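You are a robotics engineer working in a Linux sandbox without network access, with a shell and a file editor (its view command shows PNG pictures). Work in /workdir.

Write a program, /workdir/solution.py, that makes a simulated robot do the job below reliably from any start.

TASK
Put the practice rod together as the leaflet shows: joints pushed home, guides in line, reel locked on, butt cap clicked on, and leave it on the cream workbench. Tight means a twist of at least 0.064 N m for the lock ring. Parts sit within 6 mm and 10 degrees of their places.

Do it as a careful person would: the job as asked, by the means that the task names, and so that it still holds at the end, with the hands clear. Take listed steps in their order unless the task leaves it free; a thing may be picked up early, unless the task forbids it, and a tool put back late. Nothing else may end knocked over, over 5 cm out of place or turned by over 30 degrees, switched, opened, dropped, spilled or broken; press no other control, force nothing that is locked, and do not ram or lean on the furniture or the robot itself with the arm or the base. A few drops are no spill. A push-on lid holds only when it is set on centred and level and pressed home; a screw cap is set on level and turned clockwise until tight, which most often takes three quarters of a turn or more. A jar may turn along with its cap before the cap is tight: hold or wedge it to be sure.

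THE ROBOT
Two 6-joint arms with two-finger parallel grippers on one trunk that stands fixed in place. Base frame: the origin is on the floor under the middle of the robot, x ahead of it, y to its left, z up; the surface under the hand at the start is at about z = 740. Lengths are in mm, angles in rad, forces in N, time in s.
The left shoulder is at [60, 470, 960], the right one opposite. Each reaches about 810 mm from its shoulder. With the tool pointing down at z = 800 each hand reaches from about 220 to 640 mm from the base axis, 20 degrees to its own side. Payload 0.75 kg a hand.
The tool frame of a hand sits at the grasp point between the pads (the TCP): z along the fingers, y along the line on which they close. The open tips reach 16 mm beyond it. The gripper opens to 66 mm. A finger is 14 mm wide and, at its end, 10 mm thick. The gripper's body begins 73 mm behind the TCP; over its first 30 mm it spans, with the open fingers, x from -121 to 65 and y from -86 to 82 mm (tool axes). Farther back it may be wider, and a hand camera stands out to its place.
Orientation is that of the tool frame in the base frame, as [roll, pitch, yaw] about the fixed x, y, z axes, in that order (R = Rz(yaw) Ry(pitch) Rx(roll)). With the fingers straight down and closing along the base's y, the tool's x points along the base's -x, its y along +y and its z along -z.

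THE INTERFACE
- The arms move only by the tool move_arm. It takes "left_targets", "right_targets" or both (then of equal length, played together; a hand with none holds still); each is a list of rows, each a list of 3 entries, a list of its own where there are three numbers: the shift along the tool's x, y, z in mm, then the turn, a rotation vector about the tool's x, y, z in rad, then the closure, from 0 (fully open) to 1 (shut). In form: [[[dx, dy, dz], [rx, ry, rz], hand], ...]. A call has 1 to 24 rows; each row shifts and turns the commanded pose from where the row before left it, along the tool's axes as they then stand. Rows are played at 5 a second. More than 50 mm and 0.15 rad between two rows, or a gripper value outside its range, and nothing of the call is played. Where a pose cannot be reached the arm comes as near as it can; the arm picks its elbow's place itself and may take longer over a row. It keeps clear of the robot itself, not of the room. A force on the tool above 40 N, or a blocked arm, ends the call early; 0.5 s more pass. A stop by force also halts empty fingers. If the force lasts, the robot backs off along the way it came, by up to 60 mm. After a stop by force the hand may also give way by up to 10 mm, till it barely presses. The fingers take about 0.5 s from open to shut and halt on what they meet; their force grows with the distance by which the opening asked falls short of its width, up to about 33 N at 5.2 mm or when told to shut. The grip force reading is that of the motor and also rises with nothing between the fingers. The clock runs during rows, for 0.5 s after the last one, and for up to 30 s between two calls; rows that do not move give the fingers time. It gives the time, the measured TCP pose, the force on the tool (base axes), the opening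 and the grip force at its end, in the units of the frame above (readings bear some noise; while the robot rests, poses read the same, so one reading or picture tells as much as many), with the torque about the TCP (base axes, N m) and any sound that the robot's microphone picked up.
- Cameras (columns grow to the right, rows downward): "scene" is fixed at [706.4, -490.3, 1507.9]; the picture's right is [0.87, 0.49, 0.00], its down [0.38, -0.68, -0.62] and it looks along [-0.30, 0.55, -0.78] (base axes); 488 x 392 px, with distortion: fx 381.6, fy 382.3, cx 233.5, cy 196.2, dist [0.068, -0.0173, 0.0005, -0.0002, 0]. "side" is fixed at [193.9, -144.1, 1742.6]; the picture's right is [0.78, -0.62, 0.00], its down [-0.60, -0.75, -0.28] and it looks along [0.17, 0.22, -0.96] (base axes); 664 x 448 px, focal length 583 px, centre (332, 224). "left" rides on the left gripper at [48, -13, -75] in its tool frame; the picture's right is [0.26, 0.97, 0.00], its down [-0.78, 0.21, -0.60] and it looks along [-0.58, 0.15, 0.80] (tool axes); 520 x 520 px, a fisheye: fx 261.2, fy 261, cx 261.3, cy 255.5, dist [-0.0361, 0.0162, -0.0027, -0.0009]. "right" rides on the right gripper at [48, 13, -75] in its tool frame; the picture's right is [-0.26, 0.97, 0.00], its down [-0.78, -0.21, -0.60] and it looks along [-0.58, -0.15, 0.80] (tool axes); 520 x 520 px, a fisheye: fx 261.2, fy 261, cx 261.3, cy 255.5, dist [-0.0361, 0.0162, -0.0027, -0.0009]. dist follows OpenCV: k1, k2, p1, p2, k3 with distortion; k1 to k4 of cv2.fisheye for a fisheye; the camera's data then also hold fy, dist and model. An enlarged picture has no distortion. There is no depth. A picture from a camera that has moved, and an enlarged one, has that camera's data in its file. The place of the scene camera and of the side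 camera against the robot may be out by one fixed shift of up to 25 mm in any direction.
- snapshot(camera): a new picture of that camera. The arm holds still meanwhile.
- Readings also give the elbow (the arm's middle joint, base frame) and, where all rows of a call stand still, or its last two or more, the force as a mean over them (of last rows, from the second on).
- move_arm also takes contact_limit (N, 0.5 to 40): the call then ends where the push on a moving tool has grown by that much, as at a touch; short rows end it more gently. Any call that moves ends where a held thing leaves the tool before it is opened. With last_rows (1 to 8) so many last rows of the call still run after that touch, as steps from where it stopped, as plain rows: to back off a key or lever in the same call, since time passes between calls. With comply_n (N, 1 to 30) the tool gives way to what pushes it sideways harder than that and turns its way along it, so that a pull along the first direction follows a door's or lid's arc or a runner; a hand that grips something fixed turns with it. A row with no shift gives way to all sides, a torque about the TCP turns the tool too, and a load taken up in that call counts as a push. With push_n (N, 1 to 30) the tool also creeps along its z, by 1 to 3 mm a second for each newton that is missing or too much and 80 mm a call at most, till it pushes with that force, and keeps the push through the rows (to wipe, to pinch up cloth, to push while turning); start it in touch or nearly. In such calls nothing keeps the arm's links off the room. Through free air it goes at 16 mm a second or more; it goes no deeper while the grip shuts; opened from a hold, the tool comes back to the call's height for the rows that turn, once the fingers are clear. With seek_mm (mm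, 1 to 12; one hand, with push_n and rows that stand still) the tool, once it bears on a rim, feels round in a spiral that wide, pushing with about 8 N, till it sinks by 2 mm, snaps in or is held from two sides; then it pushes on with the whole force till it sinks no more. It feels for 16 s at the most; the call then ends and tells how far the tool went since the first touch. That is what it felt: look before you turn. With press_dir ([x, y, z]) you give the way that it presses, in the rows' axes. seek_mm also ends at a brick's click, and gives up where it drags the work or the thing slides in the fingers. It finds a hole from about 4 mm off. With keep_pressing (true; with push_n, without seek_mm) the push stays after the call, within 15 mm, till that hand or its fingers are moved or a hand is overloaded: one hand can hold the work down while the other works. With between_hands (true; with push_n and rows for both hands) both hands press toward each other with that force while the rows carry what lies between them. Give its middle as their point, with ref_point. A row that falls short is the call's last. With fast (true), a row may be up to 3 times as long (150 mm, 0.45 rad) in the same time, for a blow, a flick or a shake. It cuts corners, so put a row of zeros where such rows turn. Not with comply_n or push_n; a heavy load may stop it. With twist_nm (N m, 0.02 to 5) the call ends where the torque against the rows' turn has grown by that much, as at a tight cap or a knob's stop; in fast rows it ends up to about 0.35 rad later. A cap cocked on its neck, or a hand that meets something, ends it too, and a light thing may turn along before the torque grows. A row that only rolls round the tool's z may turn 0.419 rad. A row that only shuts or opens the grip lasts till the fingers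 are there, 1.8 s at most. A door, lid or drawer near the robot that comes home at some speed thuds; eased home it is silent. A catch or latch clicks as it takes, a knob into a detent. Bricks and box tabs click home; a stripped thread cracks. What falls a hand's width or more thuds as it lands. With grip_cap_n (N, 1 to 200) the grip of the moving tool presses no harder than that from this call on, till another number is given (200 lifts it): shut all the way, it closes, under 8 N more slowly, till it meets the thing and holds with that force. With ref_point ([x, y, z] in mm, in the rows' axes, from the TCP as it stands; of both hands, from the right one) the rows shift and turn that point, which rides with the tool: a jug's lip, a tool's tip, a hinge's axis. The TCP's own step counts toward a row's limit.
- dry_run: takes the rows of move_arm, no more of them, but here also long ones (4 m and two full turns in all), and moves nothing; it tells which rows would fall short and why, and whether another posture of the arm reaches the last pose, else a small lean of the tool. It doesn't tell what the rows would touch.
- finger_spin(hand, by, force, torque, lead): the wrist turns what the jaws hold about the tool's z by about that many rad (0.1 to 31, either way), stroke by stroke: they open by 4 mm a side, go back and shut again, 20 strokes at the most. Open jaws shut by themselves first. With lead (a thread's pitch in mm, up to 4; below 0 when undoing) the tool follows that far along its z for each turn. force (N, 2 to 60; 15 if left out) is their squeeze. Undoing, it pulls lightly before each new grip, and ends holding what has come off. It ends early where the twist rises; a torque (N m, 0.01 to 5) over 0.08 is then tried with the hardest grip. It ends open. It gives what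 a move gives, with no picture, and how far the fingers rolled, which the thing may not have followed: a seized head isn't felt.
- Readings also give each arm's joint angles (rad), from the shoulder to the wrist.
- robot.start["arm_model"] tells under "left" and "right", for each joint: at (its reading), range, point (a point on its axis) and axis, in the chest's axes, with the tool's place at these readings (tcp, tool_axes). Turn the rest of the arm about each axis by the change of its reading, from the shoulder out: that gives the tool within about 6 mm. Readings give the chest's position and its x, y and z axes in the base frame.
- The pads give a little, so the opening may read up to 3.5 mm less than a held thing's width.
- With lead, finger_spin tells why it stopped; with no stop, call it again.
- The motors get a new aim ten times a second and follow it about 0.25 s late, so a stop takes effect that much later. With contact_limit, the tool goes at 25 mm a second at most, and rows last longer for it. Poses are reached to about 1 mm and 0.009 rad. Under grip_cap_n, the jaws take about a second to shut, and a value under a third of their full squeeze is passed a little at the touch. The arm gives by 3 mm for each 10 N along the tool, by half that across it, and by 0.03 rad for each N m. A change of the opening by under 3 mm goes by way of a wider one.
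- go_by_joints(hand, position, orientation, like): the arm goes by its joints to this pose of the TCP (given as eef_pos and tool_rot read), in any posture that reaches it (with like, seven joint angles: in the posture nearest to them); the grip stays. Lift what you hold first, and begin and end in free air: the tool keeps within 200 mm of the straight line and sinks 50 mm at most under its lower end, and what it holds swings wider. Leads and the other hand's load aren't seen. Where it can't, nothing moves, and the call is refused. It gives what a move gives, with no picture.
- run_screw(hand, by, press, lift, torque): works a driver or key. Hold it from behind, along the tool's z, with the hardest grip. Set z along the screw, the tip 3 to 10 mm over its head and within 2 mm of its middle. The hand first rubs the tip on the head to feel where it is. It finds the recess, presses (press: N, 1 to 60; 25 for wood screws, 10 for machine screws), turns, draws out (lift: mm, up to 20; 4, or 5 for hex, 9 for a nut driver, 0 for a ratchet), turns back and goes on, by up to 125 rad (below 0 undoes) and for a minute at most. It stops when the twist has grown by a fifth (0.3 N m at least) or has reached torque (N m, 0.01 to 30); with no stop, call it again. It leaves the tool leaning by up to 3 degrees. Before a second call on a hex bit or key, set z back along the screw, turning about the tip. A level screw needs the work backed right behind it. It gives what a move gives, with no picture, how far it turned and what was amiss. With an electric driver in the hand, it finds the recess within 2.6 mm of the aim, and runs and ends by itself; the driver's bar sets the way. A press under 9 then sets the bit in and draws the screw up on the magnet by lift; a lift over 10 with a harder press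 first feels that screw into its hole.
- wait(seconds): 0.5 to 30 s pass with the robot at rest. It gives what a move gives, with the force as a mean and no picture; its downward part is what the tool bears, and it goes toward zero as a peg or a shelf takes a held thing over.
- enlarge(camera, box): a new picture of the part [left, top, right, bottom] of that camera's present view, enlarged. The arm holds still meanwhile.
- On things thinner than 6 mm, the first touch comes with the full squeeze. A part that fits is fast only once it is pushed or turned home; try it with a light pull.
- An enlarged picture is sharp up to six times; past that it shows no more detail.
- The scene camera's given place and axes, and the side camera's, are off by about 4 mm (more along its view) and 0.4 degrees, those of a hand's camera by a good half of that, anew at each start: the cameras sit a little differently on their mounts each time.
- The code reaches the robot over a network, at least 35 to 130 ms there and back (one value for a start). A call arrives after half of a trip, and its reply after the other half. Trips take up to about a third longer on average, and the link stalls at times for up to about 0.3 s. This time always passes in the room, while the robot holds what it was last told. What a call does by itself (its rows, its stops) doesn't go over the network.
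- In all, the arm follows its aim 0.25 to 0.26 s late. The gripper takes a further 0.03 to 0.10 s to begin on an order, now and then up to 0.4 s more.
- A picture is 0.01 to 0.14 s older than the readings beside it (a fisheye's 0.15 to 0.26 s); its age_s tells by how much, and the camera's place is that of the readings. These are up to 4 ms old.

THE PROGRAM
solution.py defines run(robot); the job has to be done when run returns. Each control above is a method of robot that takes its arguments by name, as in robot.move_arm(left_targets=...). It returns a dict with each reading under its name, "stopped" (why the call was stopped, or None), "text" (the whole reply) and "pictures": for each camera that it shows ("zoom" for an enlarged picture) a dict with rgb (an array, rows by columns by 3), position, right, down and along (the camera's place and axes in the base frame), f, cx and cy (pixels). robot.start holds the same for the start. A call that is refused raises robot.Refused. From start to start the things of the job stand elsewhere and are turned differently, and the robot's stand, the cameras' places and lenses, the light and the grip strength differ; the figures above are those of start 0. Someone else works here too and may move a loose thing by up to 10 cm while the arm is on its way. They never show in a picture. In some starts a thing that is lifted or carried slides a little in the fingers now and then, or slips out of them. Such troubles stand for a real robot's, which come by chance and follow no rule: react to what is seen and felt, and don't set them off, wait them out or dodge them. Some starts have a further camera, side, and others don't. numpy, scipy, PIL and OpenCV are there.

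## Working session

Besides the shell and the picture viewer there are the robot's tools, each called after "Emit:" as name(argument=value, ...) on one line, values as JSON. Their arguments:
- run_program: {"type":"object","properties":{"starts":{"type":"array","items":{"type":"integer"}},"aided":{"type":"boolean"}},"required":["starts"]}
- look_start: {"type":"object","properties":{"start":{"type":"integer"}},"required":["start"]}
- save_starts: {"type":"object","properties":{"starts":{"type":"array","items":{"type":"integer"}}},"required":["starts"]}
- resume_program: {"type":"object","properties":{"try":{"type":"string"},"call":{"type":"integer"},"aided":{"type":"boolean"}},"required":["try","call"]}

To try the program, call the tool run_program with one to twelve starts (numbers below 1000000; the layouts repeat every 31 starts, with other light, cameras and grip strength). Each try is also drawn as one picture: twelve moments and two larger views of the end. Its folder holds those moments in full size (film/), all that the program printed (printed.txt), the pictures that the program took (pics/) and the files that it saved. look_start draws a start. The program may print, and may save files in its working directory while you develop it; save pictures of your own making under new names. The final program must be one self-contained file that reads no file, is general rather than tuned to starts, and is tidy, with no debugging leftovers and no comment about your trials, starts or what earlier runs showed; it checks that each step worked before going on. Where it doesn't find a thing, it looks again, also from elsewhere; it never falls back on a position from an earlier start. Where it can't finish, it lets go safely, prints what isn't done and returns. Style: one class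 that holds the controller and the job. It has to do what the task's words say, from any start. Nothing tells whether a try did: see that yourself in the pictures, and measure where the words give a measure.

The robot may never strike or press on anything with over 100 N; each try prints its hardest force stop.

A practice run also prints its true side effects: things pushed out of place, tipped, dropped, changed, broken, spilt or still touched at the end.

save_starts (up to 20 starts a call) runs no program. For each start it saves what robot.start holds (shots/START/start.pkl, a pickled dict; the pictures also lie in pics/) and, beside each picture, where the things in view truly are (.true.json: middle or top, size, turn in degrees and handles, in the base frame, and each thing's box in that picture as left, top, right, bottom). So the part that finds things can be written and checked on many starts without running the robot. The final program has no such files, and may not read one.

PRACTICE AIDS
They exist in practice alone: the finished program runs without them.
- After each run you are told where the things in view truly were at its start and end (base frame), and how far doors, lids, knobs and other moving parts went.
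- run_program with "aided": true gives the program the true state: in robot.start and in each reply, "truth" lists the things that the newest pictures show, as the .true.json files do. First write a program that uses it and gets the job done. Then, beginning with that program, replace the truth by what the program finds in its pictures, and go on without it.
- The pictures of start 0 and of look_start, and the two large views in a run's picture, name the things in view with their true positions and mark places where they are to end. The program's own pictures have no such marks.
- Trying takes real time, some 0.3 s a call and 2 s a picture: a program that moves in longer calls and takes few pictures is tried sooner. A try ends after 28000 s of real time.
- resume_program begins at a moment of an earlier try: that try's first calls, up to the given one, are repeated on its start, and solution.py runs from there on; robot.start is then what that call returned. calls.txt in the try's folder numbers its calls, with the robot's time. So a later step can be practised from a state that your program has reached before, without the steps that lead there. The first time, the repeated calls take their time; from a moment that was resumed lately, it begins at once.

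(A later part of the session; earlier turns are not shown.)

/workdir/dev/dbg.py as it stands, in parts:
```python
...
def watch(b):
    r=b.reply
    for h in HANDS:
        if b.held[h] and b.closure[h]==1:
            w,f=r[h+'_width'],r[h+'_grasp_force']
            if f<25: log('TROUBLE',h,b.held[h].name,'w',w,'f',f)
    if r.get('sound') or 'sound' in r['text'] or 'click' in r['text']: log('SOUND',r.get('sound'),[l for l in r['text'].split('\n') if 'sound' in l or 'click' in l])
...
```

```bash
cd /workdir && for s in 0 1 3 5; do echo == $s; grep -E "TROUBLE|STOP|MISSED|SOUND|CKPT|bent|offsets" runs/020_start$s/log.txt | cut -c1-200; done
```

```text
== 0
  95.5  offsets [-1.04 -0.36  0.51  1.56 -0.74 -3.28 -0.66 -0.53  0.74  1.78  0.92 -1.98] [-3.23 -2.72  0.2 ] rms 1.17
  95.5  CKPT cal 34
 119.9  bent right [ -2.16   4.03  14.19  14.43   4.98 -19.69] None
 133.8  CKPT over_red 57
 182.8  CKPT joined_yellow 93
 202.7  CKPT over_yellow 107
 263.0  CKPT joined_green 145
 279.5  CKPT over_green 158
 328.3  CKPT joined_blue 193
 344.1  CKPT over_blue 205
 412.5  CKPT joined_white 265
== 1
  81.0  offsets [-0.77 -0.01 -0.13 -0.32 -1.15 -2.92  0.57 -0.13  0.67 -2.5   0.63 -4.79] [-1.3  -6.34 -0.09] rms 1.15
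  81.0  CKPT cal 32
  91.5  TROUBLE left red w 2.60 f 20.90
  93.1  TROUBLE left red w 2.60 f 21.00
  99.3  TROUBLE left red w 2.60 f 21.10
 100.3  TROUBLE left red w 2.60 f 20.80
 104.0  TROUBLE left red w 2.60 f 21.30
 105.5  bent right [-1.75  1.96 19.61  6.94  7.94 -7.51] None
 109.3  TROUBLE left red w 2.60 f 21.70
 111.3  TROUBLE left red w 2.60 f 20.90
 113.2  TROUBLE left red w 2.60 f 20.90
 114.9  TROUBLE left red w 2.60 f 21.00
 115.9  TROUBLE left red w 2.60 f 21.30
 115.9  TROUBLE right red w 5.00 f 20.80
 117.3  TROUBLE right red w 5.00 f 20.80
 119.2  TROUBLE right red w 5.00 f 20.90
 119.2  CKPT over_red 56
 120.7  TROUBLE right red w 5.00 f 21.40
 126.2  TROUBLE right red w 5.00 f 20.80
 126.9  TROUBLE right red w 5.00 f 20.80
 129.0  TROUBLE right red w 5.00 f 20.60
 130.9  TROUBLE right red w 5.00 f 21.30
 132.5  TROUBLE right red w 5.00 f 21.00
 133.9  TROUBLE left yellow w 3.30 f 20.80
 133.9  TROUBLE right red w 5.00 f 21.10
 135.5  TROUBLE left yellow w 3.30 f 20.70
 135.5  TROUBLE right red w 5.00 f 21.00
 139.6  TROUBLE left yellow w 3.30 f 21.20
 139.6  TROUBLE right red w 5.00 f 21.10
 141.3  TROUBLE left yellow w 3.30 f 21.00
 141.3  TROUBLE right red w 5.00 f 20.80
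 146.6  TROUBLE left yellow w 3.30 f 21.10
 146.6  TROUBLE right red w 5.00 f 21.40
 148.5  TROUBLE left yellow w 3.30 f 21.20
 148.5  TROUBLE right red w 5.00 f 20.70
 150.3  TROUBLE left yellow w 3.30 f 20.90
 150.3  TROUBLE right red w 5.00 f 20.70
 151.7  TROUBLE left yellow w 3.30 f 20.40
 151.7  TROUBLE right red w 5.00 f 21.30
 153.7  TROUBLE left yellow w 3.30 f 20.90
 153.7  TROUBLE right red w 5.00 f 21.30
 156.9  TROUBLE left yellow w 3.30 f 21.30
 156.9  TROUBLE right red w 5.00 f 20.90
 157.9  TROUBLE left yellow w 3.30 f 21.30
 157.9  TROUBLE right red w 5.00 f 20.40
 160.1  TROUBLE left yellow w 3.30 f 21.40
 162.0  TROUBLE left yellow w 3.30 f 20.90
 162.0  CKPT joined_yellow 88
 164.6  TROUBLE left yellow w 3.30 f 21.10
 167.6  TROUBLE left yellow w 3.30 f 20.70
 169.5  TROUBLE left yellow w 3.30 f 21.20
 171.5  TROUBLE left yellow w 3.30 f 20.60
 173.7  TROUBLE left yellow w 3.30 f 21.10
 175.6  TROUBLE left yellow w 3.30 f 20.90
 177.2  TROUBLE left yellow w 3.30 f 21.60
 178.2  TROUBLE left yellow w 3.30 f 21.60
 178.2  TROUBLE right yellow w 5.20 f 20.40
 179.6  TROUBLE right yellow w 5.20 f 21.40
 181.5  TROUBLE right yellow w 5.20 f 20.50
 181.5  CKPT over_yellow 102
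 187.5  TROUBLE right yellow w 5.20 f 20.70
 188.9  TROUBLE right yellow w 5.20 f 21.10
 194.2  TROUBLE right yellow w 5.20 f 21.00
 195.8  TROUBLE right yellow w 5.20 f 20.70
 197.9  TROUBLE right yellow w 5.20 f 20.60
 199.8  TROUBLE right yellow w 5.20 f 21.30
 201.4  TROUBLE right yellow w 5.20 f 20.90
 202.8  TROUBLE left green w 3.80 f 21.10
 202.8  TROUBLE right yellow w 5.20 f 21.10
 204.4  TROUBLE left green w 3.80 f 20.80
 204.4  TROUBLE right yellow w 5.20 f 21.40
 207.8  TROUBLE left green w 3.80 f 20.70
 207.8  TROUBLE right yellow w 5.20 f 20.70
 213.4  TROUBLE left green w 3.80 f 21.70
 213.4  TROUBLE right yellow w 5.20 f 21.50
 218.8  TROUBLE left green w 3.80 f 21.00
 218.8  TROUBLE right yellow w 5.20 f 21.10
 220.3  TROUBLE left green w 3.80 f 20.80
 220.3  TROUBLE right yellow w 5.20 f 21.30
 222.6  TROUBLE left green w 3.80 f 21.00
 222.6  TROUBLE right yellow w 5.20 f 20.30
 224.4  TROUBLE left green w 3.80 f 21.20
 224.4  TROUBLE right yellow w 5.20 f 20.60
 225.8  TROUBLE left green w 3.80 f 20.80
 225.8  TROUBLE right yellow w 5.20 f 20.90
 227.7  TROUBLE left green w 3.80 f 21.00
 227.7  TROUBLE right yellow w 5.20 f 21.00
 229.1  TROUBLE left green w 3.80 f 21.20
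 229.1  TROUBLE right yellow w 5.20 f 21.50
 230.9  TROUBLE left green w 3.80 f 21.20
 230.9  TROUBLE right yellow w 5.20 f 21.50
 232.3  TROUBLE left green w 3.80 f 21.30
 232.3  TROUBLE right yellow w 5.20 f 20.80
 233.9  TROUBLE left green w 3.80 f 20.80
 233.9  TROUBLE right yellow w 5.20 f 21.20
 235.3  TROUBLE left green w 3.80 f 21.40
 235.3  TROUBLE right yellow w 5.20 f 20.70
 237.1  TROUBLE left green w 3.80 f 21.00
 237.1  TROUBLE right yellow w 5.20 f 21.30
 238.4  TROUBLE left green w 3.80 f 21.00
 238.4  TROUBLE right yellow w 5.20 f 21.90
 240.3  TROUBLE left green w 3.80 f 20.60
 240.3  TROUBLE right yellow w 5.20 f 21.10
 241.7  TROUBLE left green w 3.80 f 21.30
 241.7  TROUBLE right yellow w 5.20 f 21.10
 243.2  TROUBLE left green w 3.80 f 21.10
 243.2  TROUBLE right yellow w 5.20 f 21.10
 244.6  TROUBLE left green w 3.80 f 21.00
 244.6  TROUBLE right yellow w 5.20 f 20.60
 246.4  TROUBLE left green w 3.80 f 20.90
 246.4  TROUBLE right yellow w 5.20 f 21.20
 247.8  TROUBLE left green w 3.80 f 21.00
 247.8  TROUBLE right yellow w 5.20 f 21.00
 249.5  TROUBLE left green w 3.80 f 20.90
 249.5  TROUBLE right yellow w 5.20 f 21.20
 250.9  TROUBLE left green w 3.80 f 20.90
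 250.9  TROUBLE right yellow w 5.20 f 21.10
 252.5  TROUBLE left green w 3.80 f 20.70
 252.5  TROUBLE right yellow w 5.20 f 21.40
 253.9  TROUBLE left green w 3.80 f 21.20
 253.9  TROUBLE right yellow w 5.20 f 20.90
 255.6  TROUBLE left green w 3.80 f 21.40
 255.6  TROUBLE right yellow w 5.20 f 21.10
 257.0  TROUBLE left green w 3.80 f 21.60
 257.0  TROUBLE right yellow w 5.20 f 20.80
 259.3  TROUBLE left green w 3.80 f 21.10
 259.3  TROUBLE right yellow w 5.20 f 21.10
 262.6  TROUBLE left green w 3.80 f 20.80
 262.6  TROUBLE right yellow w 5.20 f 20.70
 263.6  TROUBLE left green w 3.80 f 20.50
 263.6  TROUBLE right yellow w 5.20 f 21.40
 265.8  TROUBLE left green w 3.80 f 21.30
 267.8  TROUBLE left green w 3.80 f 21.00
 267.8  CKPT joined_green 176
 270.0  TROUBLE left green w 3.80 f 21.30
 272.2  TROUBLE left green w 3.80 f 21.20
 274.2  TROUBLE left green w 3.80 f 20.60
 276.1  TROUBLE left green w 3.80 f 21.00
 277.7  TROUBLE left green w 3.80 f 21.20
 278.7  TROUBLE left green w 3.80 f 21.10
 278.7  TROUBLE right green w 6.40 f 21.00
 280.1  TROUBLE right green w 6.50 f 21.10
 282.0  TROUBLE right green w 6.50 f 21.50
 282.0  CKPT over_green 188
 283.5  TROUBLE right green w 6.50 f 21.10
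 288.9  TROUBLE right green w 6.40 f 21.30
 289.7  TROUBLE right green w 6.40 f 21.50
 291.9  TROUBLE right green w 6.40 f 21.10
 293.8  TROUBLE right green w 6.40 f 21.30
 295.4  TROUBLE right green w 6.40 f 21.40
 296.8  TROUBLE left blue w 4.90 f 21.30
 296.8  TROUBLE right green w 6.40 f 20.90
 298.4  TROUBLE left blue w 4.90 f 20.90
 298.4  TROUBLE right green w 6.40 f 20.70
 301.0  TROUBLE left blue w 4.90 f 20.70
 301.0  TROUBLE right green w 6.40 f 20.80
 303.1  TROUBLE left blue w 4.90 f 20.80
 303.1  TROUBLE right green w 6.40 f 20.90
 308.5  TROUBLE left blue w 4.90 f 21.70
 308.5  TROUBLE right green w 6.40 f 21.10
 309.2  TROUBLE left blue w 4.90 f 21.20
 309.2  TROUBLE right green w 6.40 f 21.10
 311.3  TROUBLE left blue w 4.90 f 21.50
 311.3  TROUBLE right green w 6.40 f 21.30
 313.1  TROUBLE left blue w 4.90 f 20.90
 313.1  TROUBLE right green w 6.40 f 21.00
 314.5  TROUBLE left blue w 4.90 f 21.40
 314.5  TROUBLE right green w 6.40 f 21.40
 316.4  TROUBLE left blue w 4.90 f 20.70
 316.4  TROUBLE right green w 6.40 f 20.60
 317.8  TROUBLE left blue w 4.90 f 20.60
 317.8  TROUBLE right green w 6.40 f 21.40
 319.7  TROUBLE left blue w 4.90 f 20.80
 319.7  TROUBLE right green w 6.30 f 21.30
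 321.1  TROUBLE left blue w 4.90 f 21.60
 321.1  TROUBLE right green w 6.30 f 20.80
 323.0  TROUBLE left blue w 4.90 f 21.30
 323.0  TROUBLE right green w 6.30 f 20.90
 324.4  TROUBLE left blue w 4.90 f 21.10
 324.4  TROUBLE right green w 6.30 f 21.70
 326.2  TROUBLE left blue w 4.90 f 21.20
 326.2  TROUBLE right green w 6.30 f 20.90
 327.6  TROUBLE left blue w 4.90 f 20.50
 327.6  TROUBLE right green w 6.30 f 20.80
 329.5  TROUBLE left blue w 4.90 f 20.70
 329.5  TROUBLE right green w 6.30 f 21.40
 330.9  TROUBLE left blue w 4.90 f 21.50
 330.9  TROUBLE right green w 6.30 f 20.80
 332.5  TROUBLE left blue w 4.90 f 20.30
 332.5  TROUBLE right green w 6.30 f 21.40
 333.9  TROUBLE left blue w 4.90 f 20.40
 333.9  TROUBLE right green w 6.30 f 21.20
 335.6  TROUBLE left blue w 4.90 f 20.90
 335.6  TROUBLE right green w 6.30 f 21.10
 337.0  TROUBLE left blue w 4.90 f 21.20
 337.0  TROUBLE right green w 6.30 f 21.30
 338.6  TROUBLE left blue w 4.90 f 20.80
 338.6  TROUBLE right green w 6.30 f 21.70
 340.0  TROUBLE left blue w 4.90 f 20.40
 340.0  TROUBLE right green w 6.30 f 20.80
 341.7  TROUBLE left blue w 4.90 f 21.50
 341.7  TROUBLE right green w 6.30 f 20.90
 343.1  TROUBLE left blue w 4.90 f 21.40
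 343.1  TROUBLE right green w 6.30 f 20.30
 344.9  TROUBLE left blue w 4.90 f 20.80
 344.9  TROUBLE right green w 6.30 f 21.00
 346.3  TROUBLE left blue w 4.90 f 21.10
 346.3  TROUBLE right green w 6.30 f 21.50
 348.7  TROUBLE left blue w 4.90 f 21.60
 348.7  TROUBLE right green w 6.30 f 21.20
 351.8  TROUBLE left blue w 4.90 f 20.80
 351.8  TROUBLE right green w 6.30 f 20.80
 352.8  TROUBLE left blue w 4.90 f 21.30
 352.8  TROUBLE right green w 6.30 f 21.00
 355.0  TROUBLE left blue w 4.90 f 21.40
 356.9  TROUBLE left blue w 4.90 f 21.20
 356.9  CKPT joined_blue 261
 359.2  TROUBLE left blue w 4.90 f 21.20
 362.1  TROUBLE left blue w 4.90 f 20.70
 364.4  TROUBLE left blue w 4.90 f 21.00
 366.4  TROUBLE left blue w 4.90 f 20.90
 368.2  TROUBLE left blue w 4.90 f 20.80
 369.2  TROUBLE left blue w 4.90 f 21.30
 369.2  TROUBLE right blue w 7.60 f 20.70
 370.6  TROUBLE right blue w 7.60 f 21.00
 372.5  TROUBLE right blue w 7.60 f 21.20
 372.5  CKPT over_blue 273
 376.0  TROUBLE right blue w 7.60 f 21.20
 378.8  TROUBLE right blue w 7.60 f 21.40
 381.0  TROUBLE right blue w 7.60 f 20.80
 382.9  TROUBLE right blue w 7.60 f 20.80
 384.4  TROUBLE right blue w 7.60 f 21.20
 385.8  TROUBLE left white w 5.80 f 20.80
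 385.8  TROUBLE right blue w 7.60 f 20.90
 387.4  TROUBLE left white w 5.70 f 21.20
 387.4  TROUBLE right blue w 7.60 f 21.50
 391.9  TROUBLE left white w 5.70 f 20.90
 391.9  TROUBLE right blue w 7.60 f 21.00
 397.2  TROUBLE left white w 5.70 f 21.10
 397.2  TROUBLE right blue w 7.60 f 20.90
 399.2  TROUBLE left white w 5.70 f 21.10
 399.2  TROUBLE right blue w 7.60 f 21.30
 400.9  TROUBLE left white w 5.70 f 20.60
 400.9  TROUBLE right blue w 7.60 f 21.00
 402.3  TROUBLE left white w 5.70 f 20.70
 402.3  TROUBLE right blue w 7.60 f 21.10
 404.1  TROUBLE left white w 5.70 f 21.20
 404.1  TROUBLE right blue w 7.60 f 21.20
 405.5  TROUBLE left white w 5.70 f 20.60
 405.5  TROUBLE right blue w 7.60 f 21.20
 407.3  TROUBLE left white w 5.70 f 21.30
 407.3  TROUBLE right blue w 7.60 f 20.90
 408.7  TROUBLE left white w 5.70 f 20.60
 408.7  TROUBLE right blue w 7.60 f 20.50
 410.3  TROUBLE left white w 5.70 f 21.20
 410.3  TROUBLE right blue w 7.60 f 21.00
 411.6  TROUBLE left white w 5.70 f 21.30
 411.6  TROUBLE right blue w 7.60 f 21.10
 413.2  TROUBLE left white w 5.70 f 20.50
 413.2  TROUBLE right blue w 7.60 f 21.30
 414.6  TROUBLE left white w 5.70 f 21.00
 414.6  TROUBLE right blue w 7.60 f 21.30
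 416.4  TROUBLE left white w 5.70 f 21.40
 416.4  TROUBLE right blue w 7.60 f 21.10
 417.7  TROUBLE left white w 5.70 f 20.70
 417.7  TROUBLE right blue w 7.60 f 20.80
 419.2  TROUBLE left white w 5.70 f 21.00
 419.2  TROUBLE right blue w 7.60 f 21.00
 420.6  TROUBLE left white w 5.70 f 20.50
 420.6  TROUBLE right blue w 7.60 f 20.90
 422.4  TROUBLE left white w 5.70 f 21.30
 422.4  TROUBLE right blue w 7.60 f 21.00
 423.8  TROUBLE left white w 5.70 f 21.20
 423.8  TROUBLE right blue w 7.60 f 20.80
 425.6  TROUBLE left white w 5.70 f 21.00
 425.6  TROUBLE right blue w 7.60 f 20.60
 427.0  TROUBLE left white w 5.70 f 21.50
 427.0  TROUBLE right blue w 7.60 f 20.60
 428.8  TROUBLE left white w 5.70 f 20.70
 428.8  TROUBLE right blue w 7.60 f 20.60
 430.2  TROUBLE left white w 5.70 f 21.70
 430.2  TROUBLE right blue w 7.60 f 21.50
 432.0  TROUBLE left white w 5.70 f 21.30
 432.0  TROUBLE right blue w 7.60 f 21.40
 433.4  TROUBLE left white w 5.70 f 21.40
 433.4  TROUBLE right blue w 7.60 f 21.10
 434.9  TROUBLE left white w 5.70 f 21.30
 434.9  TROUBLE right blue w 7.60 f 20.60
 436.3  TROUBLE left white w 5.70 f 21.40
 436.3  TROUBLE right blue w 7.60 f 21.10
== 3
  84.3  offsets [ 0.94 -0.63  0.59 -1.41  3.22 -1.68  0.16 -0.82  1.32  0.79  1.18  2.06] [-11.03   2.12   0.59] rms 1.48
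  84.3  CKPT cal 32
 109.3  bent right [-2.65  2.21 13.86  0.45  7.64 -0.25] None
 122.5  CKPT over_red 56
 173.0  CKPT joined_yellow 95
 195.1  CKPT over_yellow 109
 262.4  CKPT joined_green 159
 277.7  CKPT over_green 171
 328.6  CKPT joined_blue 210
 343.6  CKPT over_blue 222
== 5
  91.8  offsets [-1.82  0.12 -0.    6.71 -0.07  1.24  0.55 -0.17  0.05  0.26 -1.91  3.31] [-0.35  5.19  1.05] rms 1.16
  91.8  CKPT cal 34
 117.2  bent right [-0.87  0.67 16.39 -8.71 12.64  8.34] None
 130.7  CKPT over_red 58
 195.6  CKPT joined_yellow 107
 215.9  CKPT over_yellow 121
 257.4  CKPT joined_green 151
 273.7  CKPT over_green 164
 288.9  TROUBLE left blue w 5.70 f 0.20
 324.1  CKPT joined_blue 197
 340.9  CKPT over_blue 210
```

```bash
cd /workdir && grep -E "joint|held at|before closing|CKPT|pushed" runs/020_start0/log.txt | cut -c1-190; tail -30 runs/020_start0/log.txt | cut -c1-220
```

```text
  95.5  CKPT cal 34
 103.6     before closing [80.35  3.03 -0.71]
 108.2     held at [79.37  3.17 -0.04] dir [-1.    0.01 -0.01] g 90.87 w 2.00
 114.5     held at [78.84  2.79 -0.45] dir [-1. -0.  0.] g 90.98 w 2.00
 127.8     before closing [161.84  -1.6    0.28] g -153.92
 133.8     held at [162.07   0.2   -0.62] dir [ 0.96 -0.01  0.26] g -153.76 w 4.40
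 133.8  CKPT over_red 57
 144.8     before closing [78.9  -2.17  1.41]
 149.5     held at [78.96 -2.81 -0.31] dir [-0.93  0.01 -0.37] g -88.70 w 3.10
 155.3     held at [162.02  -0.73   0.39] dir [ 0.96 -0.    0.27] g -153.64 w 4.40
 161.6     held at [79.11 -3.44 -0.22] dir [-0.93  0.01 -0.36] g -89.10 w 3.10
 163.8     joint [17.97  4.73 -2.36] [ 5.37  2.08 -1.89] 2
 167.0     joint [6.67 1.32 0.17] [-0.34  0.28  0.48] 2
 171.0     joint [5.49 0.06 0.24] [-0.13 -0.09 -0.3 ] 2
 173.5     joint [-5.43  0.07 -0.12] [-0.47 -0.11 -0.63] 2
 177.0  pushed left p [ 360.44   50.84 1028.16] lag [  4.83 -50.42   8.48   4.2   -1.13  -1.05] F [1.5, -18.7, -10.2] w 3.10 32.70  
 177.0  pushed right p [ 382.82   53.87 1127.82] lag [  4.13 -33.57   3.16  -4.44  -0.     4.67] F [12.9, 11.1, 5.1] w 4.40 32.50  
 178.0     joint [-23.68  -0.22   0.02] [-4.03 -0.01 -0.13] 2
 182.8  CKPT joined_yellow 93
 187.9     held at [79.12 -4.8  -0.61] dir [-0.94  0.01 -0.34] g -88.10 w 3.10
 196.5     before closing [160.47   0.95   0.47] g 156.08
 202.7     held at [160.81  -0.53   0.6 ] dir [ 0.97 -0.    0.26] g 156.08 w 5.00
 202.7  CKPT over_yellow 107
 221.7     before closing [57.62 -0.91  1.04]
 226.4     held at [57.98 -3.02 -0.35] dir [-0.95  0.   -0.32] g -91.88 w 3.80
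 229.9     held at [160.84  -0.96  -0.05] dir [0.96 0.   0.26] g 156.18 w 5.00
 242.6     held at [55.57 -4.87 -0.54] dir [-0.96  0.01 -0.29] g -91.91 w 3.80
 244.7     joint [21.4  -2.98  1.08] [-5.62 -1.54 -1.22] 2
 248.0     joint [ 3.77  1.35 -0.94] [ 6.43 -0.45  0.24] 2
 251.4     joint [5.39 0.47 0.51] [ 0.29 -0.87  0.36] 2
 254.1     joint [-4.91 -0.26 -0.39] [1.61 0.11 0.28] 2
 257.6  pushed left p [ 398.36  -17.25 1032.2 ] lag [ -2.64 -39.36  -6.33  11.44   2.36  -7.37] F [-2.4, 5.9, -9.9] w 3.80 32.80  
 257.6  pushed right p [ 413.58  -30.04 1105.33] lag [  7.5  -11.62  -3.3    0.65  -1.91  -3.15] F [-0.2, -2.7, 3.0] w 5.00 33.00  
 258.6     joint [-24.22   0.1    0.01] [ 0.32 -0.15 -0.61] 2
 263.0  CKPT joined_green 145
 266.9     held at [55.52 -6.08 -0.03] dir [-0.97  0.   -0.24] g -95.73 w 3.80
 273.5     before closing [159.48   1.25   1.43] g 122.32
 279.5     held at [158.48   3.52   3.13] dir [0.96 0.   0.29] g 122.88 w 5.70
 279.5  CKPT over_green 158
 292.2     before closing [58.33 -1.06  0.38]
 296.9     held at [59.32  0.56 -2.61] dir [-0.95  0.   -0.32] g 1.65 w 4.50
 300.0     held at [158.52   2.99   2.75] dir [0.96 0.01 0.28] g 123.00 w 5.70
 307.8     held at [58.86  0.19 -2.03] dir [-0.95  0.   -0.31] g 1.66 w 4.50
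 309.8     joint [19.06 -1.15 -1.35] [9.   0.18 2.88] 2
 313.0     joint [ 1.19  0.78 -1.78] [ 6.91 -1.05 -0.  ] 2
 316.3     joint [ 6.22 -0.5   0.32] [ 0.49 -0.24 -0.74] 2
 319.1     joint [-5.38 -0.28 -0.41] [ 2.21 -0.16 -0.63] 2
 322.3  pushed left p [ 382.01    9.34 1028.49] lag [ -5.68 -46.33   8.04 -14.23  -1.94   0.59] F [9.5, -3.6, -10.1] w 4.50 33.20  
 322.3  pushed right p [ 381.14   -9.72 1108.01] lag [  2.74 -10.13   7.05   3.67   4.91  -2.34] F [-8.1, -8.6, 2.5] w 5.70 32.70  
 323.4     joint [-23.95   0.22   0.52] [-6.84  0.29 -0.25] 2
 328.3  CKPT joined_blue 193
 331.2     held at [59.59  0.44 -3.97] dir [-0.96 -0.02 -0.29] g 2.22 w 4.50
 338.0     before closing [159.3   -0.57  -0.9 ] g 170.65
 344.1     held at [158.3   -1.46  -2.39] dir [0.95 0.01 0.3 ] g 171.16 w 6.50
 344.1  CKPT over_blue 205
 357.1     before closing [57.83  0.6  -2.91]
 361.7     held at [58.01  4.06  0.09] dir [-0.95  0.   -0.31] g 81.99 w 5.60
 365.9     held at [158.41  -0.8   -3.6 ] dir [ 0.95 -0.    0.31] g 170.46 w 6.50
 372.2     held at [57.82  4.8  -0.02] dir [-0.96  0.01 -0.29] g 82.07 w 5.60
 374.3     joint [17.83  1.32 -1.64] [ 0.65 -0.89  4.14] 1
 377.5     joint [ 4.93 -0.53 -1.33] [-11.46  -1.04  -0.41] 2
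 380.8     joint [ 5.77 -1.23  1.15] [ 2.38 -0.25 -0.45] 2
 384.1     joint [ 6.16 -0.62 -1.31] [ 5.21 -0.03  0.28] 2
 387.4     joint [ 5.21 -0.09 -0.  ] [-6.1   0.71 -0.59] 2
 390.8     joint [ 5.16 -1.05 -0.72] [-0.58 -0.1   0.04] 1
 394.2     joint [ 4.85 -1.69 -0.68] [4.51 0.19 0.12] 2
 397.3     joint [ 5.28  1.56 -0.74] [-0.13  0.18 -0.28] 2
 400.5     joint [ 5.83 -0.99  0.73] [-2.35 -0.28 -0.31] 2
 403.2     joint [-6.61 -0.23  0.17] [-3.13  0.25 -0.24] 2
 406.8  pushed left p [379.79  69.32 997.2 ] lag [-16.99 -56.29   4.47  -5.1    3.42  -2.37] F [7.1, -0.2, -9.8] w 5.60 33.60  
 406.8  pushed right p [ 329.29   50.71 1061.42] lag [-5.05 -9.87  2.64 -5.08  2.58  3.47] F [-11.4, -11.0, 1.5] w 6.40 33.00  
 407.8     joint [-23.34   0.04  -0.05] [ 0.52 -0.24 -0.28] 2
 412.5  CKPT joined_white 265
 387.4     joint [ 5.21 -0.09 -0.  ] [-6.1   0.71 -0.59] 2
 390.8 [96] relate [0.96 0.83 0.7  0.76] [54, 65, 98, 89] [-0.84 -0.41  1.12] [205.19  -1.07  -0.69]
 390.8     dot 1.63 0.78 -0.88 173.46
 390.8     dot 1.40 0.50 0.87 29.02
 390.8     joint [ 5.16 -1.05 -0.72] [-0.58 -0.1   0.04] 1
 394.2 [98] relate [0.99 0.79 0.75 0.81] [51, 51, 98, 86] [0.12 0.02 0.17] [204.88  -1.65  -0.72]
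 394.2     dot 1.63 0.83 1.67 173.42
 394.2     dot 1.39 0.63 6.24 30.03
 394.2     joint [ 4.85 -1.69 -0.68] [4.51 0.19 0.12] 2
 397.3 [100] relate [0.96 0.88 0.72 0.87] [53, 64, 95, 101] [ 0.3   0.51 -0.6 ] [205.29   1.52  -0.78]
 397.3     dot 1.64 0.77 -2.00 173.45
 397.3     dot 1.43 0.51 -2.89 28.98
 397.3     joint [ 5.28  1.56 -0.74] [-0.13  0.18 -0.28] 2
 400.5 [102] relate [0.99 0.93 0.74 0.79] [52, 90, 91, 62] [-0.31 -0.01 -0.46] [205.75  -1.15   0.74]
 400.5     dot 1.62 0.75 2.02 173.42
 400.5     dot 1.42 0.60 -0.53 29.00
 400.5     joint [ 5.83 -0.99  0.73] [-2.35 -0.28 -0.31] 2
 403.2 [104] relate [0.94 0.89 0.77 0.94] [53, 43, 61, 58] [-1.45 -0.17  2.03] [193.39  -0.21   0.18]
 403.2     dot 1.67 0.67 -2.38 173.42
 403.2     dot 1.46 0.67 -3.04 29.04
 403.2     joint [-6.61 -0.23  0.17] [-3.13  0.25 -0.24] 2
 406.8  pushed left p [379.79  69.32 997.2 ] lag [-16.99 -56.29   4.47  -5.1    3.42  -2.37] F [7.1, -0.2, -9.8] w 5.60 33.60  
 406.8  pushed right p [ 329.29   50.71 1061.42] lag [-5.05 -9.87  2.64 -5.08  2.58  3.47] F [-11.4, -11.0, 1.5] w 6.40 33.00  
 407.8 [106] relate [0.98 1.   0.83 0.71] [52, 21, 34, 93] [-0.44  0.03 -0.05] [176.66   0.12  -0.03]
 407.8     dot 1.60 0.75 2.79 173.43
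 407.8     dot 1.42 0.68 3.51 28.37
 407.8     joint [-23.34   0.04  -0.05] [ 0.52 -0.24 -0.28] 2
 412.5  CKPT joined_white 265
 412.5 [108] see left white 0.50 0.40 60 [-0.15 -0.66 -0.03 -0.41  0.07 -0.17]
 412.5 [109] see left white 0.51 0.40 60 [-1.82 -2.   -1.11 -1.31  1.74 -0.89]
```

View /workdir/runs/020_start0/film.png

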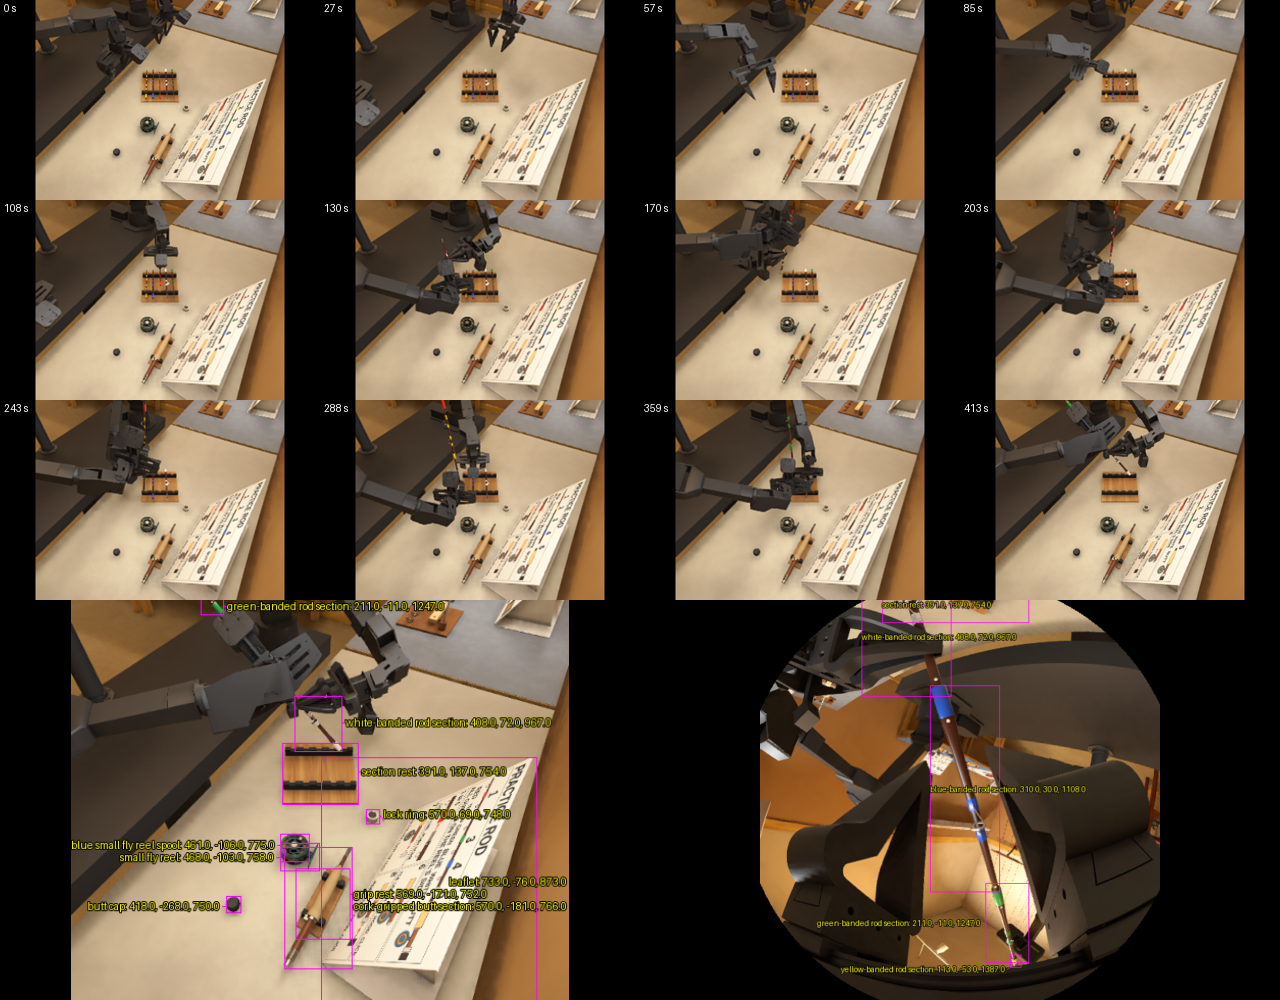

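```bash
cd /workdir && sed -i 's/if f<25: log/if f<14: log/' dev/dbg.py && cat dev/d.py && python3 dev/d.py 020_start0 4 0.75 95 96 97 98 105 106 108 109 && python3 -c "
from PIL import Image; print(Image.open('v/s1.png').size)"
```

```text
import sys,glob,cv2,numpy as np
from common import sheet
runs=sorted(glob.glob('/workdir/runs/*')); r=runs[int(sys.argv[1])] if sys.argv[1][0]=='-' else glob.glob('/workdir/runs/'+sys.argv[1]+'*')[0]
cols=int(sys.argv[2]); sc=float(sys.argv[3]); idx=[]; ims=[]
for a in sys.argv[4:]:
    if '-' in a: x,y=a.split('-'); idx+=range(int(x),int(y)+1)
    else: idx.append(int(a))
for i in idx:
    im=cv2.imread(f"{r}/d{i:03d}.jpg") if glob.glob(f"{r}/d{i:03d}.jpg") else None
    if im is None: continue
    im=cv2.resize(im[...,::-1],None,fx=sc,fy=sc,interpolation=cv2.INTER_AREA if sc<1 else cv2.INTER_CUBIC); cv2.putText(im,str(i),(5,20),0,.7,(0,255,255),2); ims.append(im)
sheet(ims,cols,'/workdir/v/s1.png')
(1560, 780)
```

View /workdir/v/s1.png

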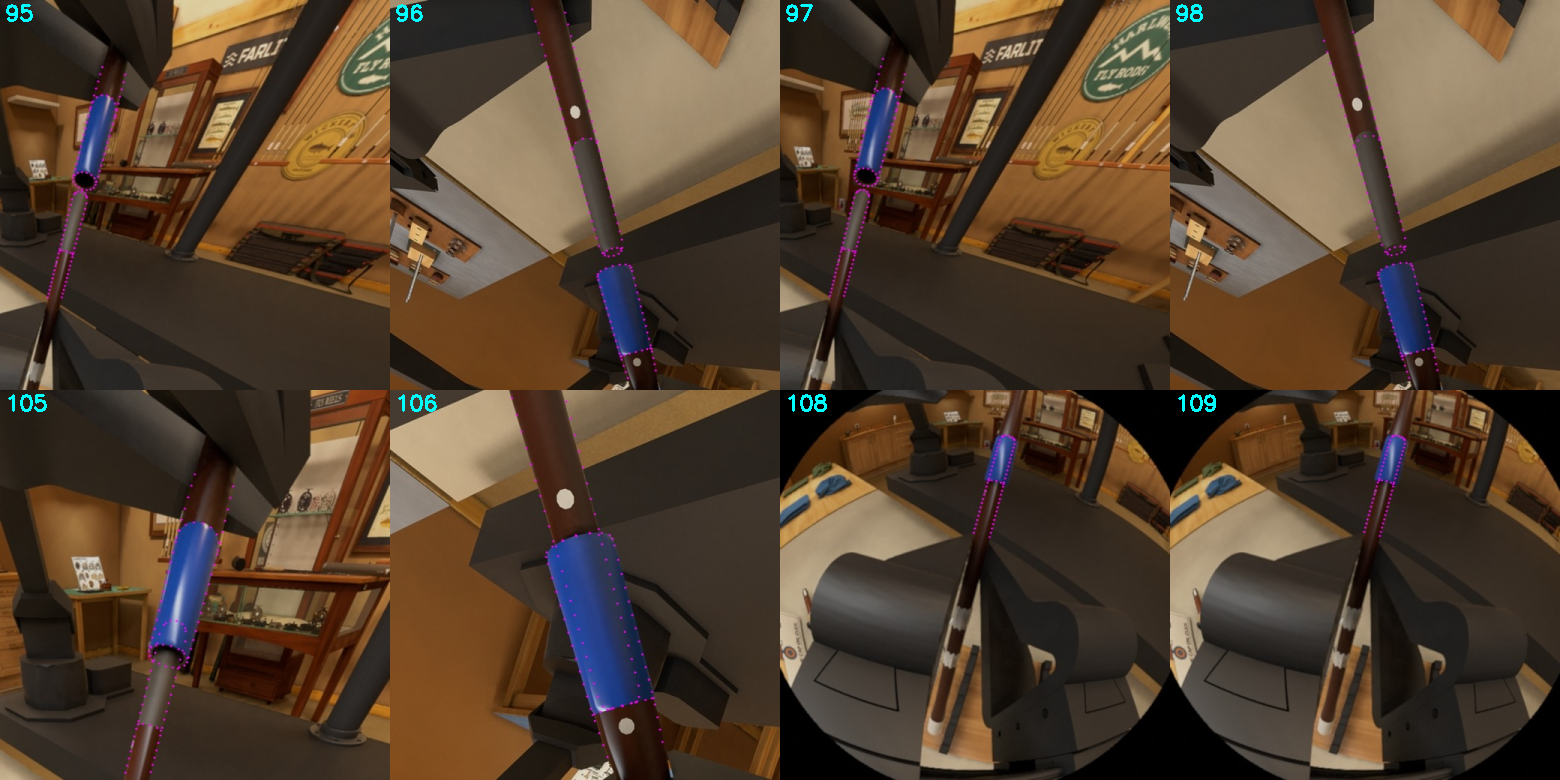

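```bash
cd /workdir && for s in 1 5; do echo == $s; grep -E "joint|held at|CKPT|stage" runs/020_start$s/log.txt | grep -v TROUBLE | cut -c1-170 | tail -n +20; done; tail -5 runs/020_start3/log.txt
```

```text
== 1
 204.4     held at [58.74  1.07 -0.06] dir [-0.94 -0.   -0.34] g -89.84 w 3.80
 204.4  stage 1.75 [-0.17  0.21  1.71 -0.14 -0.51 -0.67  0.05] [ 0.63  0.45  1.25 -1.72 -1.16  1.49] [-1.2   0.69  1.79  2.25  1.45  0.62]
 207.8     held at [160.63  -0.66  -0.01] dir [0.96 0.   0.29] g 152.80 w 5.20
 220.3     held at [56.58  0.58 -0.16] dir [-0.95  0.   -0.33] g -89.80 w 3.80
 222.6     joint [18.56 -3.07  1.73] [-8.41 -1.99  0.12] 2
 225.8     joint [ 3.49  2.95 -1.07] [ 2.62  0.47 -0.68] 2
 229.1     joint [ 4.48 -1.44  2.51] [-0.47 -0.7   1.1 ] 2
 232.3     joint [ 6.8  0.3 -2. ] [ 1.73 -0.14  0.07] 2
 235.3     joint [ 4.98 -0.34 -0.4 ] [-0.52  0.35 -0.25] 1
 238.4     joint [ 6.21  3.64 -1.07] [ 1.38 -0.52 -0.61] 2
 241.7     joint [ 3.47 -2.92  3.91] [-5.85 -0.44  0.17] 1
 244.6     joint [ 5.67  1.87 -2.73] [ 0.7   0.36 -0.1 ] 1
 247.8     joint [ 5.18 -0.99  0.56] [-1.52 -0.03 -0.16] 1
 250.9     joint [ 4.48 -0.1  -1.56] [ 0.48 -0.17  0.62] 1
 253.9     joint [ 4.68 -0.16  1.73] [ 0.88 -0.01 -0.17] 1
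 257.0     joint [3.97 0.05 0.52] [ 1.77  0.04 -0.29] 2
 259.3     joint [-5.9  -0.51 -0.62] [10.73  0.22  0.24] 2
 263.6     joint [-24.33  -0.53  -0.08] [-1.65 -0.31  0.51] 2
 267.8  CKPT joined_green 176
 267.8  stage 2.37 [-0.94 -0.05  0.47  0.16 -0.41 -0.6  -1.63] [-1.3   0.52  1.76  2.2   1.34  0.8 ] [ 0.55  0.73  1.28 -1.78 -1.52  1.06]
 270.0     held at [57.18 -2.83 -0.41] dir [-0.97  0.01 -0.26] g -94.28 w 3.80
 282.0     held at [163.3    2.75   2.01] dir [ 0.95 -0.    0.31] g 123.34 w 6.50
 282.0  CKPT over_green 188
 298.4     held at [58.88  0.25 -0.27] dir [-0.94 -0.   -0.35] g 4.09 w 4.90
 298.4  stage 1.65 [-0.81  0.05  1.66 -0.34 -0.45 -0.54 -0.05] [ 0.62  0.54  1.12 -1.76 -1.44  1.52] [-0.63  0.87  1.43 -1.88  1.7  -0.97]
 301.0     held at [163.16   2.66   2.25] dir [0.95 0.01 0.31] g 123.56 w 6.40
 309.2     held at [58.26  0.05  0.15] dir [-0.94 -0.   -0.34] g 4.05 w 4.90
 311.3     joint [19.45  0.06 -2.6 ] [ 7.75 -1.26 -1.11] 2
 314.5     joint [ 3.64 -0.54  2.61] [10.84  0.61  0.55] 2
 317.8     joint [6.33 0.   1.56] [-0.24 -0.66 -0.27] 2
 321.1     joint [ 5.33 -0.59 -1.55] [-5.27 -0.15 -0.21] 2
 324.4     joint [ 5.88  0.9  -1.4 ] [-2.6   0.31 -0.39] 1
 327.6     joint [8.   1.35 0.1 ] [ 1.04 -0.86  0.08] 2
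 330.9     joint [ 4.89 -2.37 -0.98] [ 4.08  0.57 -0.19] 2
 333.9     joint [ 4.7  -0.22  2.2 ] [ 2.96 -1.52 -0.22] 1
 337.0     joint [ 2.74  1.76 -2.22] [-0.33 -0.05  0.23] 1
 340.0     joint [ 3.87 -1.37  2.45] [-3.53 -0.21  0.15] 2
 343.1     joint [ 6.54  1.8  -0.  ] [10.29  0.88 -0.  ] 2
 346.3     joint [ 5.15 -0.77  0.64] [-0.02 -0.79 -0.3 ] 2
 348.7     joint [-5.86 -0.32  0.25] [-8.91  0.5  -0.66] 2
 352.8     joint [-24.09  -0.16  -0.1 ] [-4.1  -0.42  0.36] 2
 356.9  CKPT joined_blue 261
 356.9  stage 0.33 [ 0.18  0.25  0.19 -0.09 -0.27 -0.82 -0.14] [-0.61  0.57  1.69 -2.17  1.31 -0.72] [ 0.54  0.72  1.35 -1.65 -1.29  1.1 ]
 359.2     held at [58.84  0.49 -3.69] dir [-0.96 -0.04 -0.29] g 4.69 w 4.90
 372.5     held at [164.36  -1.4   -1.74] dir [ 0.96 -0.    0.28] g 166.05 w 7.60
 372.5  CKPT over_blue 273
 387.4     held at [58.84  0.86  0.05] dir [-0.95 -0.   -0.32] g 87.59 w 5.70
 387.4  stage 4.83 [-1.24  0.75  0.78  3.17 -1.07 -1.15  0.61] [ 0.81  0.67  0.86 -2.2  -1.49  1.04] [-0.49  0.91  0.99 -1.19  1.77 -0.88]
 391.9     held at [164.32  -1.17  -1.63] dir [ 0.96 -0.01  0.27] g 165.90 w 7.60
 397.2     held at [58.8   1.71  0.24] dir [-0.95  0.   -0.3 ] g 87.64 w 5.70
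 399.2     joint [15.28 -2.66 -1.03] [-3.34 -3.2   0.95] 1
 402.3     joint [ 5.03 -0.12 -0.31] [ 2.23 -0.87  0.39] 1
 405.5     joint [ 5.11 -0.57 -1.1 ] [ 0.12  0.22 -0.08] 1
 408.7     joint [5.6  0.58 0.56] [-0.84  0.46  0.12] 1
 411.6     joint [ 4.69 -0.16 -0.02] [-0.97 -1.12 -0.2 ] 1
 414.6     joint [ 5.21 -1.99  0.08] [0.47 0.32 0.32] 1
 417.7     joint [ 5.35  1.46 -1.07] [-7.84  0.4  -0.75] 2
 420.6     joint [ 6.05 -0.41  1.84] [-1.58  0.35  0.03] 0
 423.8     joint [ 3.78 -1.51 -0.77] [0.98 0.82 0.08] 1
 427.0     joint [ 6.69 -0.05  0.29] [12.6  -0.88  0.43] 2
 430.2     joint [ 3.36  0.23 -1.71] [ 2.62  0.56 -0.77] 1
 433.4     joint [4.56 0.97 0.35] [0.02 0.3  0.19] 1
 436.3     joint [ 4.45 -0.92 -0.36] [-12.17  -0.26  -0.45] 2
== 5
 195.6  stage 1.22 [-0.89  0.33  0.19 -0.33 -0.21  0.23 -0.66] [-0.62  0.74  1.59 -2.01  1.67 -0.87] [ 1.43  0.61  1.45  1.78 -1.25 -1.1 ]
 201.2     held at [81.16 -4.22 -0.5 ] dir [-0.93  0.02 -0.37] g -92.66 w 3.20
 215.9     held at [166.24   0.75   2.6 ] dir [0.97 0.01 0.26] g 150.76 w 5.90
 215.9  CKPT over_yellow 121
 229.7     held at [55.44  3.65 -0.22] dir [-0.94 -0.   -0.34] g -91.25 w 3.50
 229.7  stage 1.52 [ 0.55  0.23  1.58  0.14 -0.4   0.09  0.03] [ 1.15  0.36  1.43  1.64 -0.79 -1.41] [-0.56  0.83  1.47 -2.03  1.47 -0.75]
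 233.2     held at [166.32   0.72   2.77] dir [0.97 0.01 0.25] g 150.68 w 5.90
 240.8     held at [52.86  3.58 -0.17] dir [-0.94 -0.   -0.34] g -91.29 w 3.50
 243.1     joint [17.61  3.92 -1.13] [ 5.45  0.04 -1.37] 1
 246.4     joint [ 5.78  0.42 -0.11] [-0.41 -0.54 -0.13] 2
 249.1     joint [-7.53 -0.06  0.27] [-4.23 -0.45 -0.12] 2
 253.0     joint [-23.67  -0.24  -0.22] [-1.61 -0.09 -0.38] 2
 257.4  CKPT joined_green 151
 257.4  stage 2.55 [-0.21  0.48  0.55  0.71  0.86  0.17 -1.61] [-0.56  0.72  1.43 -1.97  1.73 -0.79] [ 1.2   0.35  1.91  1.06 -0.69 -1.  ]
 261.4     held at [53.65 -1.47 -0.39] dir [-0.96 -0.05 -0.28] g -87.41 w 3.50
 273.7     held at [161.95   1.02   1.18] dir [0.97 0.01 0.26] g 123.36 w 6.20
 273.7  CKPT over_green 164
 290.5     held at [59.12 -0.23  3.79] dir [-0.98 -0.01 -0.22] g 1.40 w 4.60
 290.5  stage 2.05 [-0.46  0.13  1.57  0.38 -0.82 -0.5  -0.1 ] [ 0.62  0.5   1.25 -1.67 -1.33  1.28] [-0.56  0.86  1.24 -1.59  1.62 -1.08]
 299.3     held at [162.16   0.8    1.05] dir [0.96 0.01 0.26] g 123.27 w 6.10
 307.5     held at [58.66 -0.36  3.42] dir [-0.98 -0.01 -0.18] g 1.33 w 4.60
 309.5     joint [17.24 -2.56  3.91] [ 2.8  -0.02 -1.71] 2
 312.9     joint [ 4.51  0.34 -0.61] [ 1.53  0.5  -0.15] 2
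 315.3     joint [-5.66  0.01 -0.47] [ 1.42  0.39 -0.19] 1
 319.9     joint [-24.01   0.3   -0.11] [ 4.43  0.65 -0.51] 2
 324.1  CKPT joined_blue 197
 324.1  stage 0.47 [ 0.46 -0.05  0.03 -0.14  0.27 -0.71 -0.09] [-0.62  0.67  1.53 -2.1   1.29 -0.83] [ 0.53  0.54  1.64 -1.59 -1.03  1.08]
 328.4     held at [58.92 -0.02 -1.18] dir [-1.   -0.03 -0.09] g -4.45 w 4.60
 340.9     held at [156.94   1.33   7.35] dir [ 0.94 -0.01  0.35] g 167.29 w 6.60
 340.9  CKPT over_blue 210
 354.1     held at [55.99  0.5   0.36] dir [-0.93  0.01 -0.38] g 87.81 w 5.60
 354.1  stage 4.44 [-1.36  0.81  0.67  3.23 -1.23 -1.16  0.31] [ 0.82  0.6   0.94 -2.25 -1.42  1.02] [-0.48  0.88  1.08 -1.21  1.76 -0.82]
 359.1     held at [156.98   0.65   6.82] dir [0.94 0.01 0.35] g 167.46 w 6.80
 363.3     held at [55.8   0.    0.35] dir [-0.93  0.01 -0.37] g 87.67 w 5.60
 365.4     joint [15.03 -6.13 -1.11] [ 3.4  -1.87 -0.54] 1
 368.7     joint [ 4.02 -0.85 -0.22] [ 4.25 -0.2   0.  ] 2
 371.9     joint [ 4.47 -0.43 -0.12] [ 1.39 -0.55 -0.28] 1
 375.2     joint [ 6.03  0.02 -0.78] [-5.22  1.15 -0.46] 2
 378.3     joint [ 4.11 -1.05  0.77] [ 0.58 -0.54  0.35] 1
 381.4     joint [5.52 0.81 1.2 ] [-0.28  0.35 -0.4 ] 1
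 384.8     joint [ 4.22 -1.11 -0.58] [-4.48  0.36  0.21] 2
 388.0     joint [ 5.23 -0.27 -0.18] [-0.81  0.22 -0.3 ] 1
 391.4     joint [ 4.6  -1.27 -0.35] [-0.02 -0.17 -0.3 ] 1
 394.6     joint [ 5.44 -0.05 -1.75] [ 0.41  0.02 -0.15] 1
 398.0     joint [ 5.18 -0.55  0.44] [-0.85 -0.16 -0.04] 1
 401.4     joint [ 5.21 -1.02  0.48] [ 5.1   0.21 -0.32] 2
 404.7     joint [3.87 1.4  0.35] [1.76 0.01 0.01] 1
 350.0 [87] see left white 0.88 0.76 248 [ 2.39  1.49  4.33 -0.27  2.04  0.39]
 352.2 [88] see left white 0.91 0.77 242 [-0.51  0.04 -0.38  0.03  0.08  0.08]
 354.1     before closing [57.72  0.07 -0.18]
 358.8 [89] see left white 0.54 0.87 92 [-1.34 -1.09  1.5   0.97  0.09  2.26]
 358.8 [90] see left white 0.54 0.86 92 [-1.32 -0.88  2.05  0.69  0.1   2.32]
```

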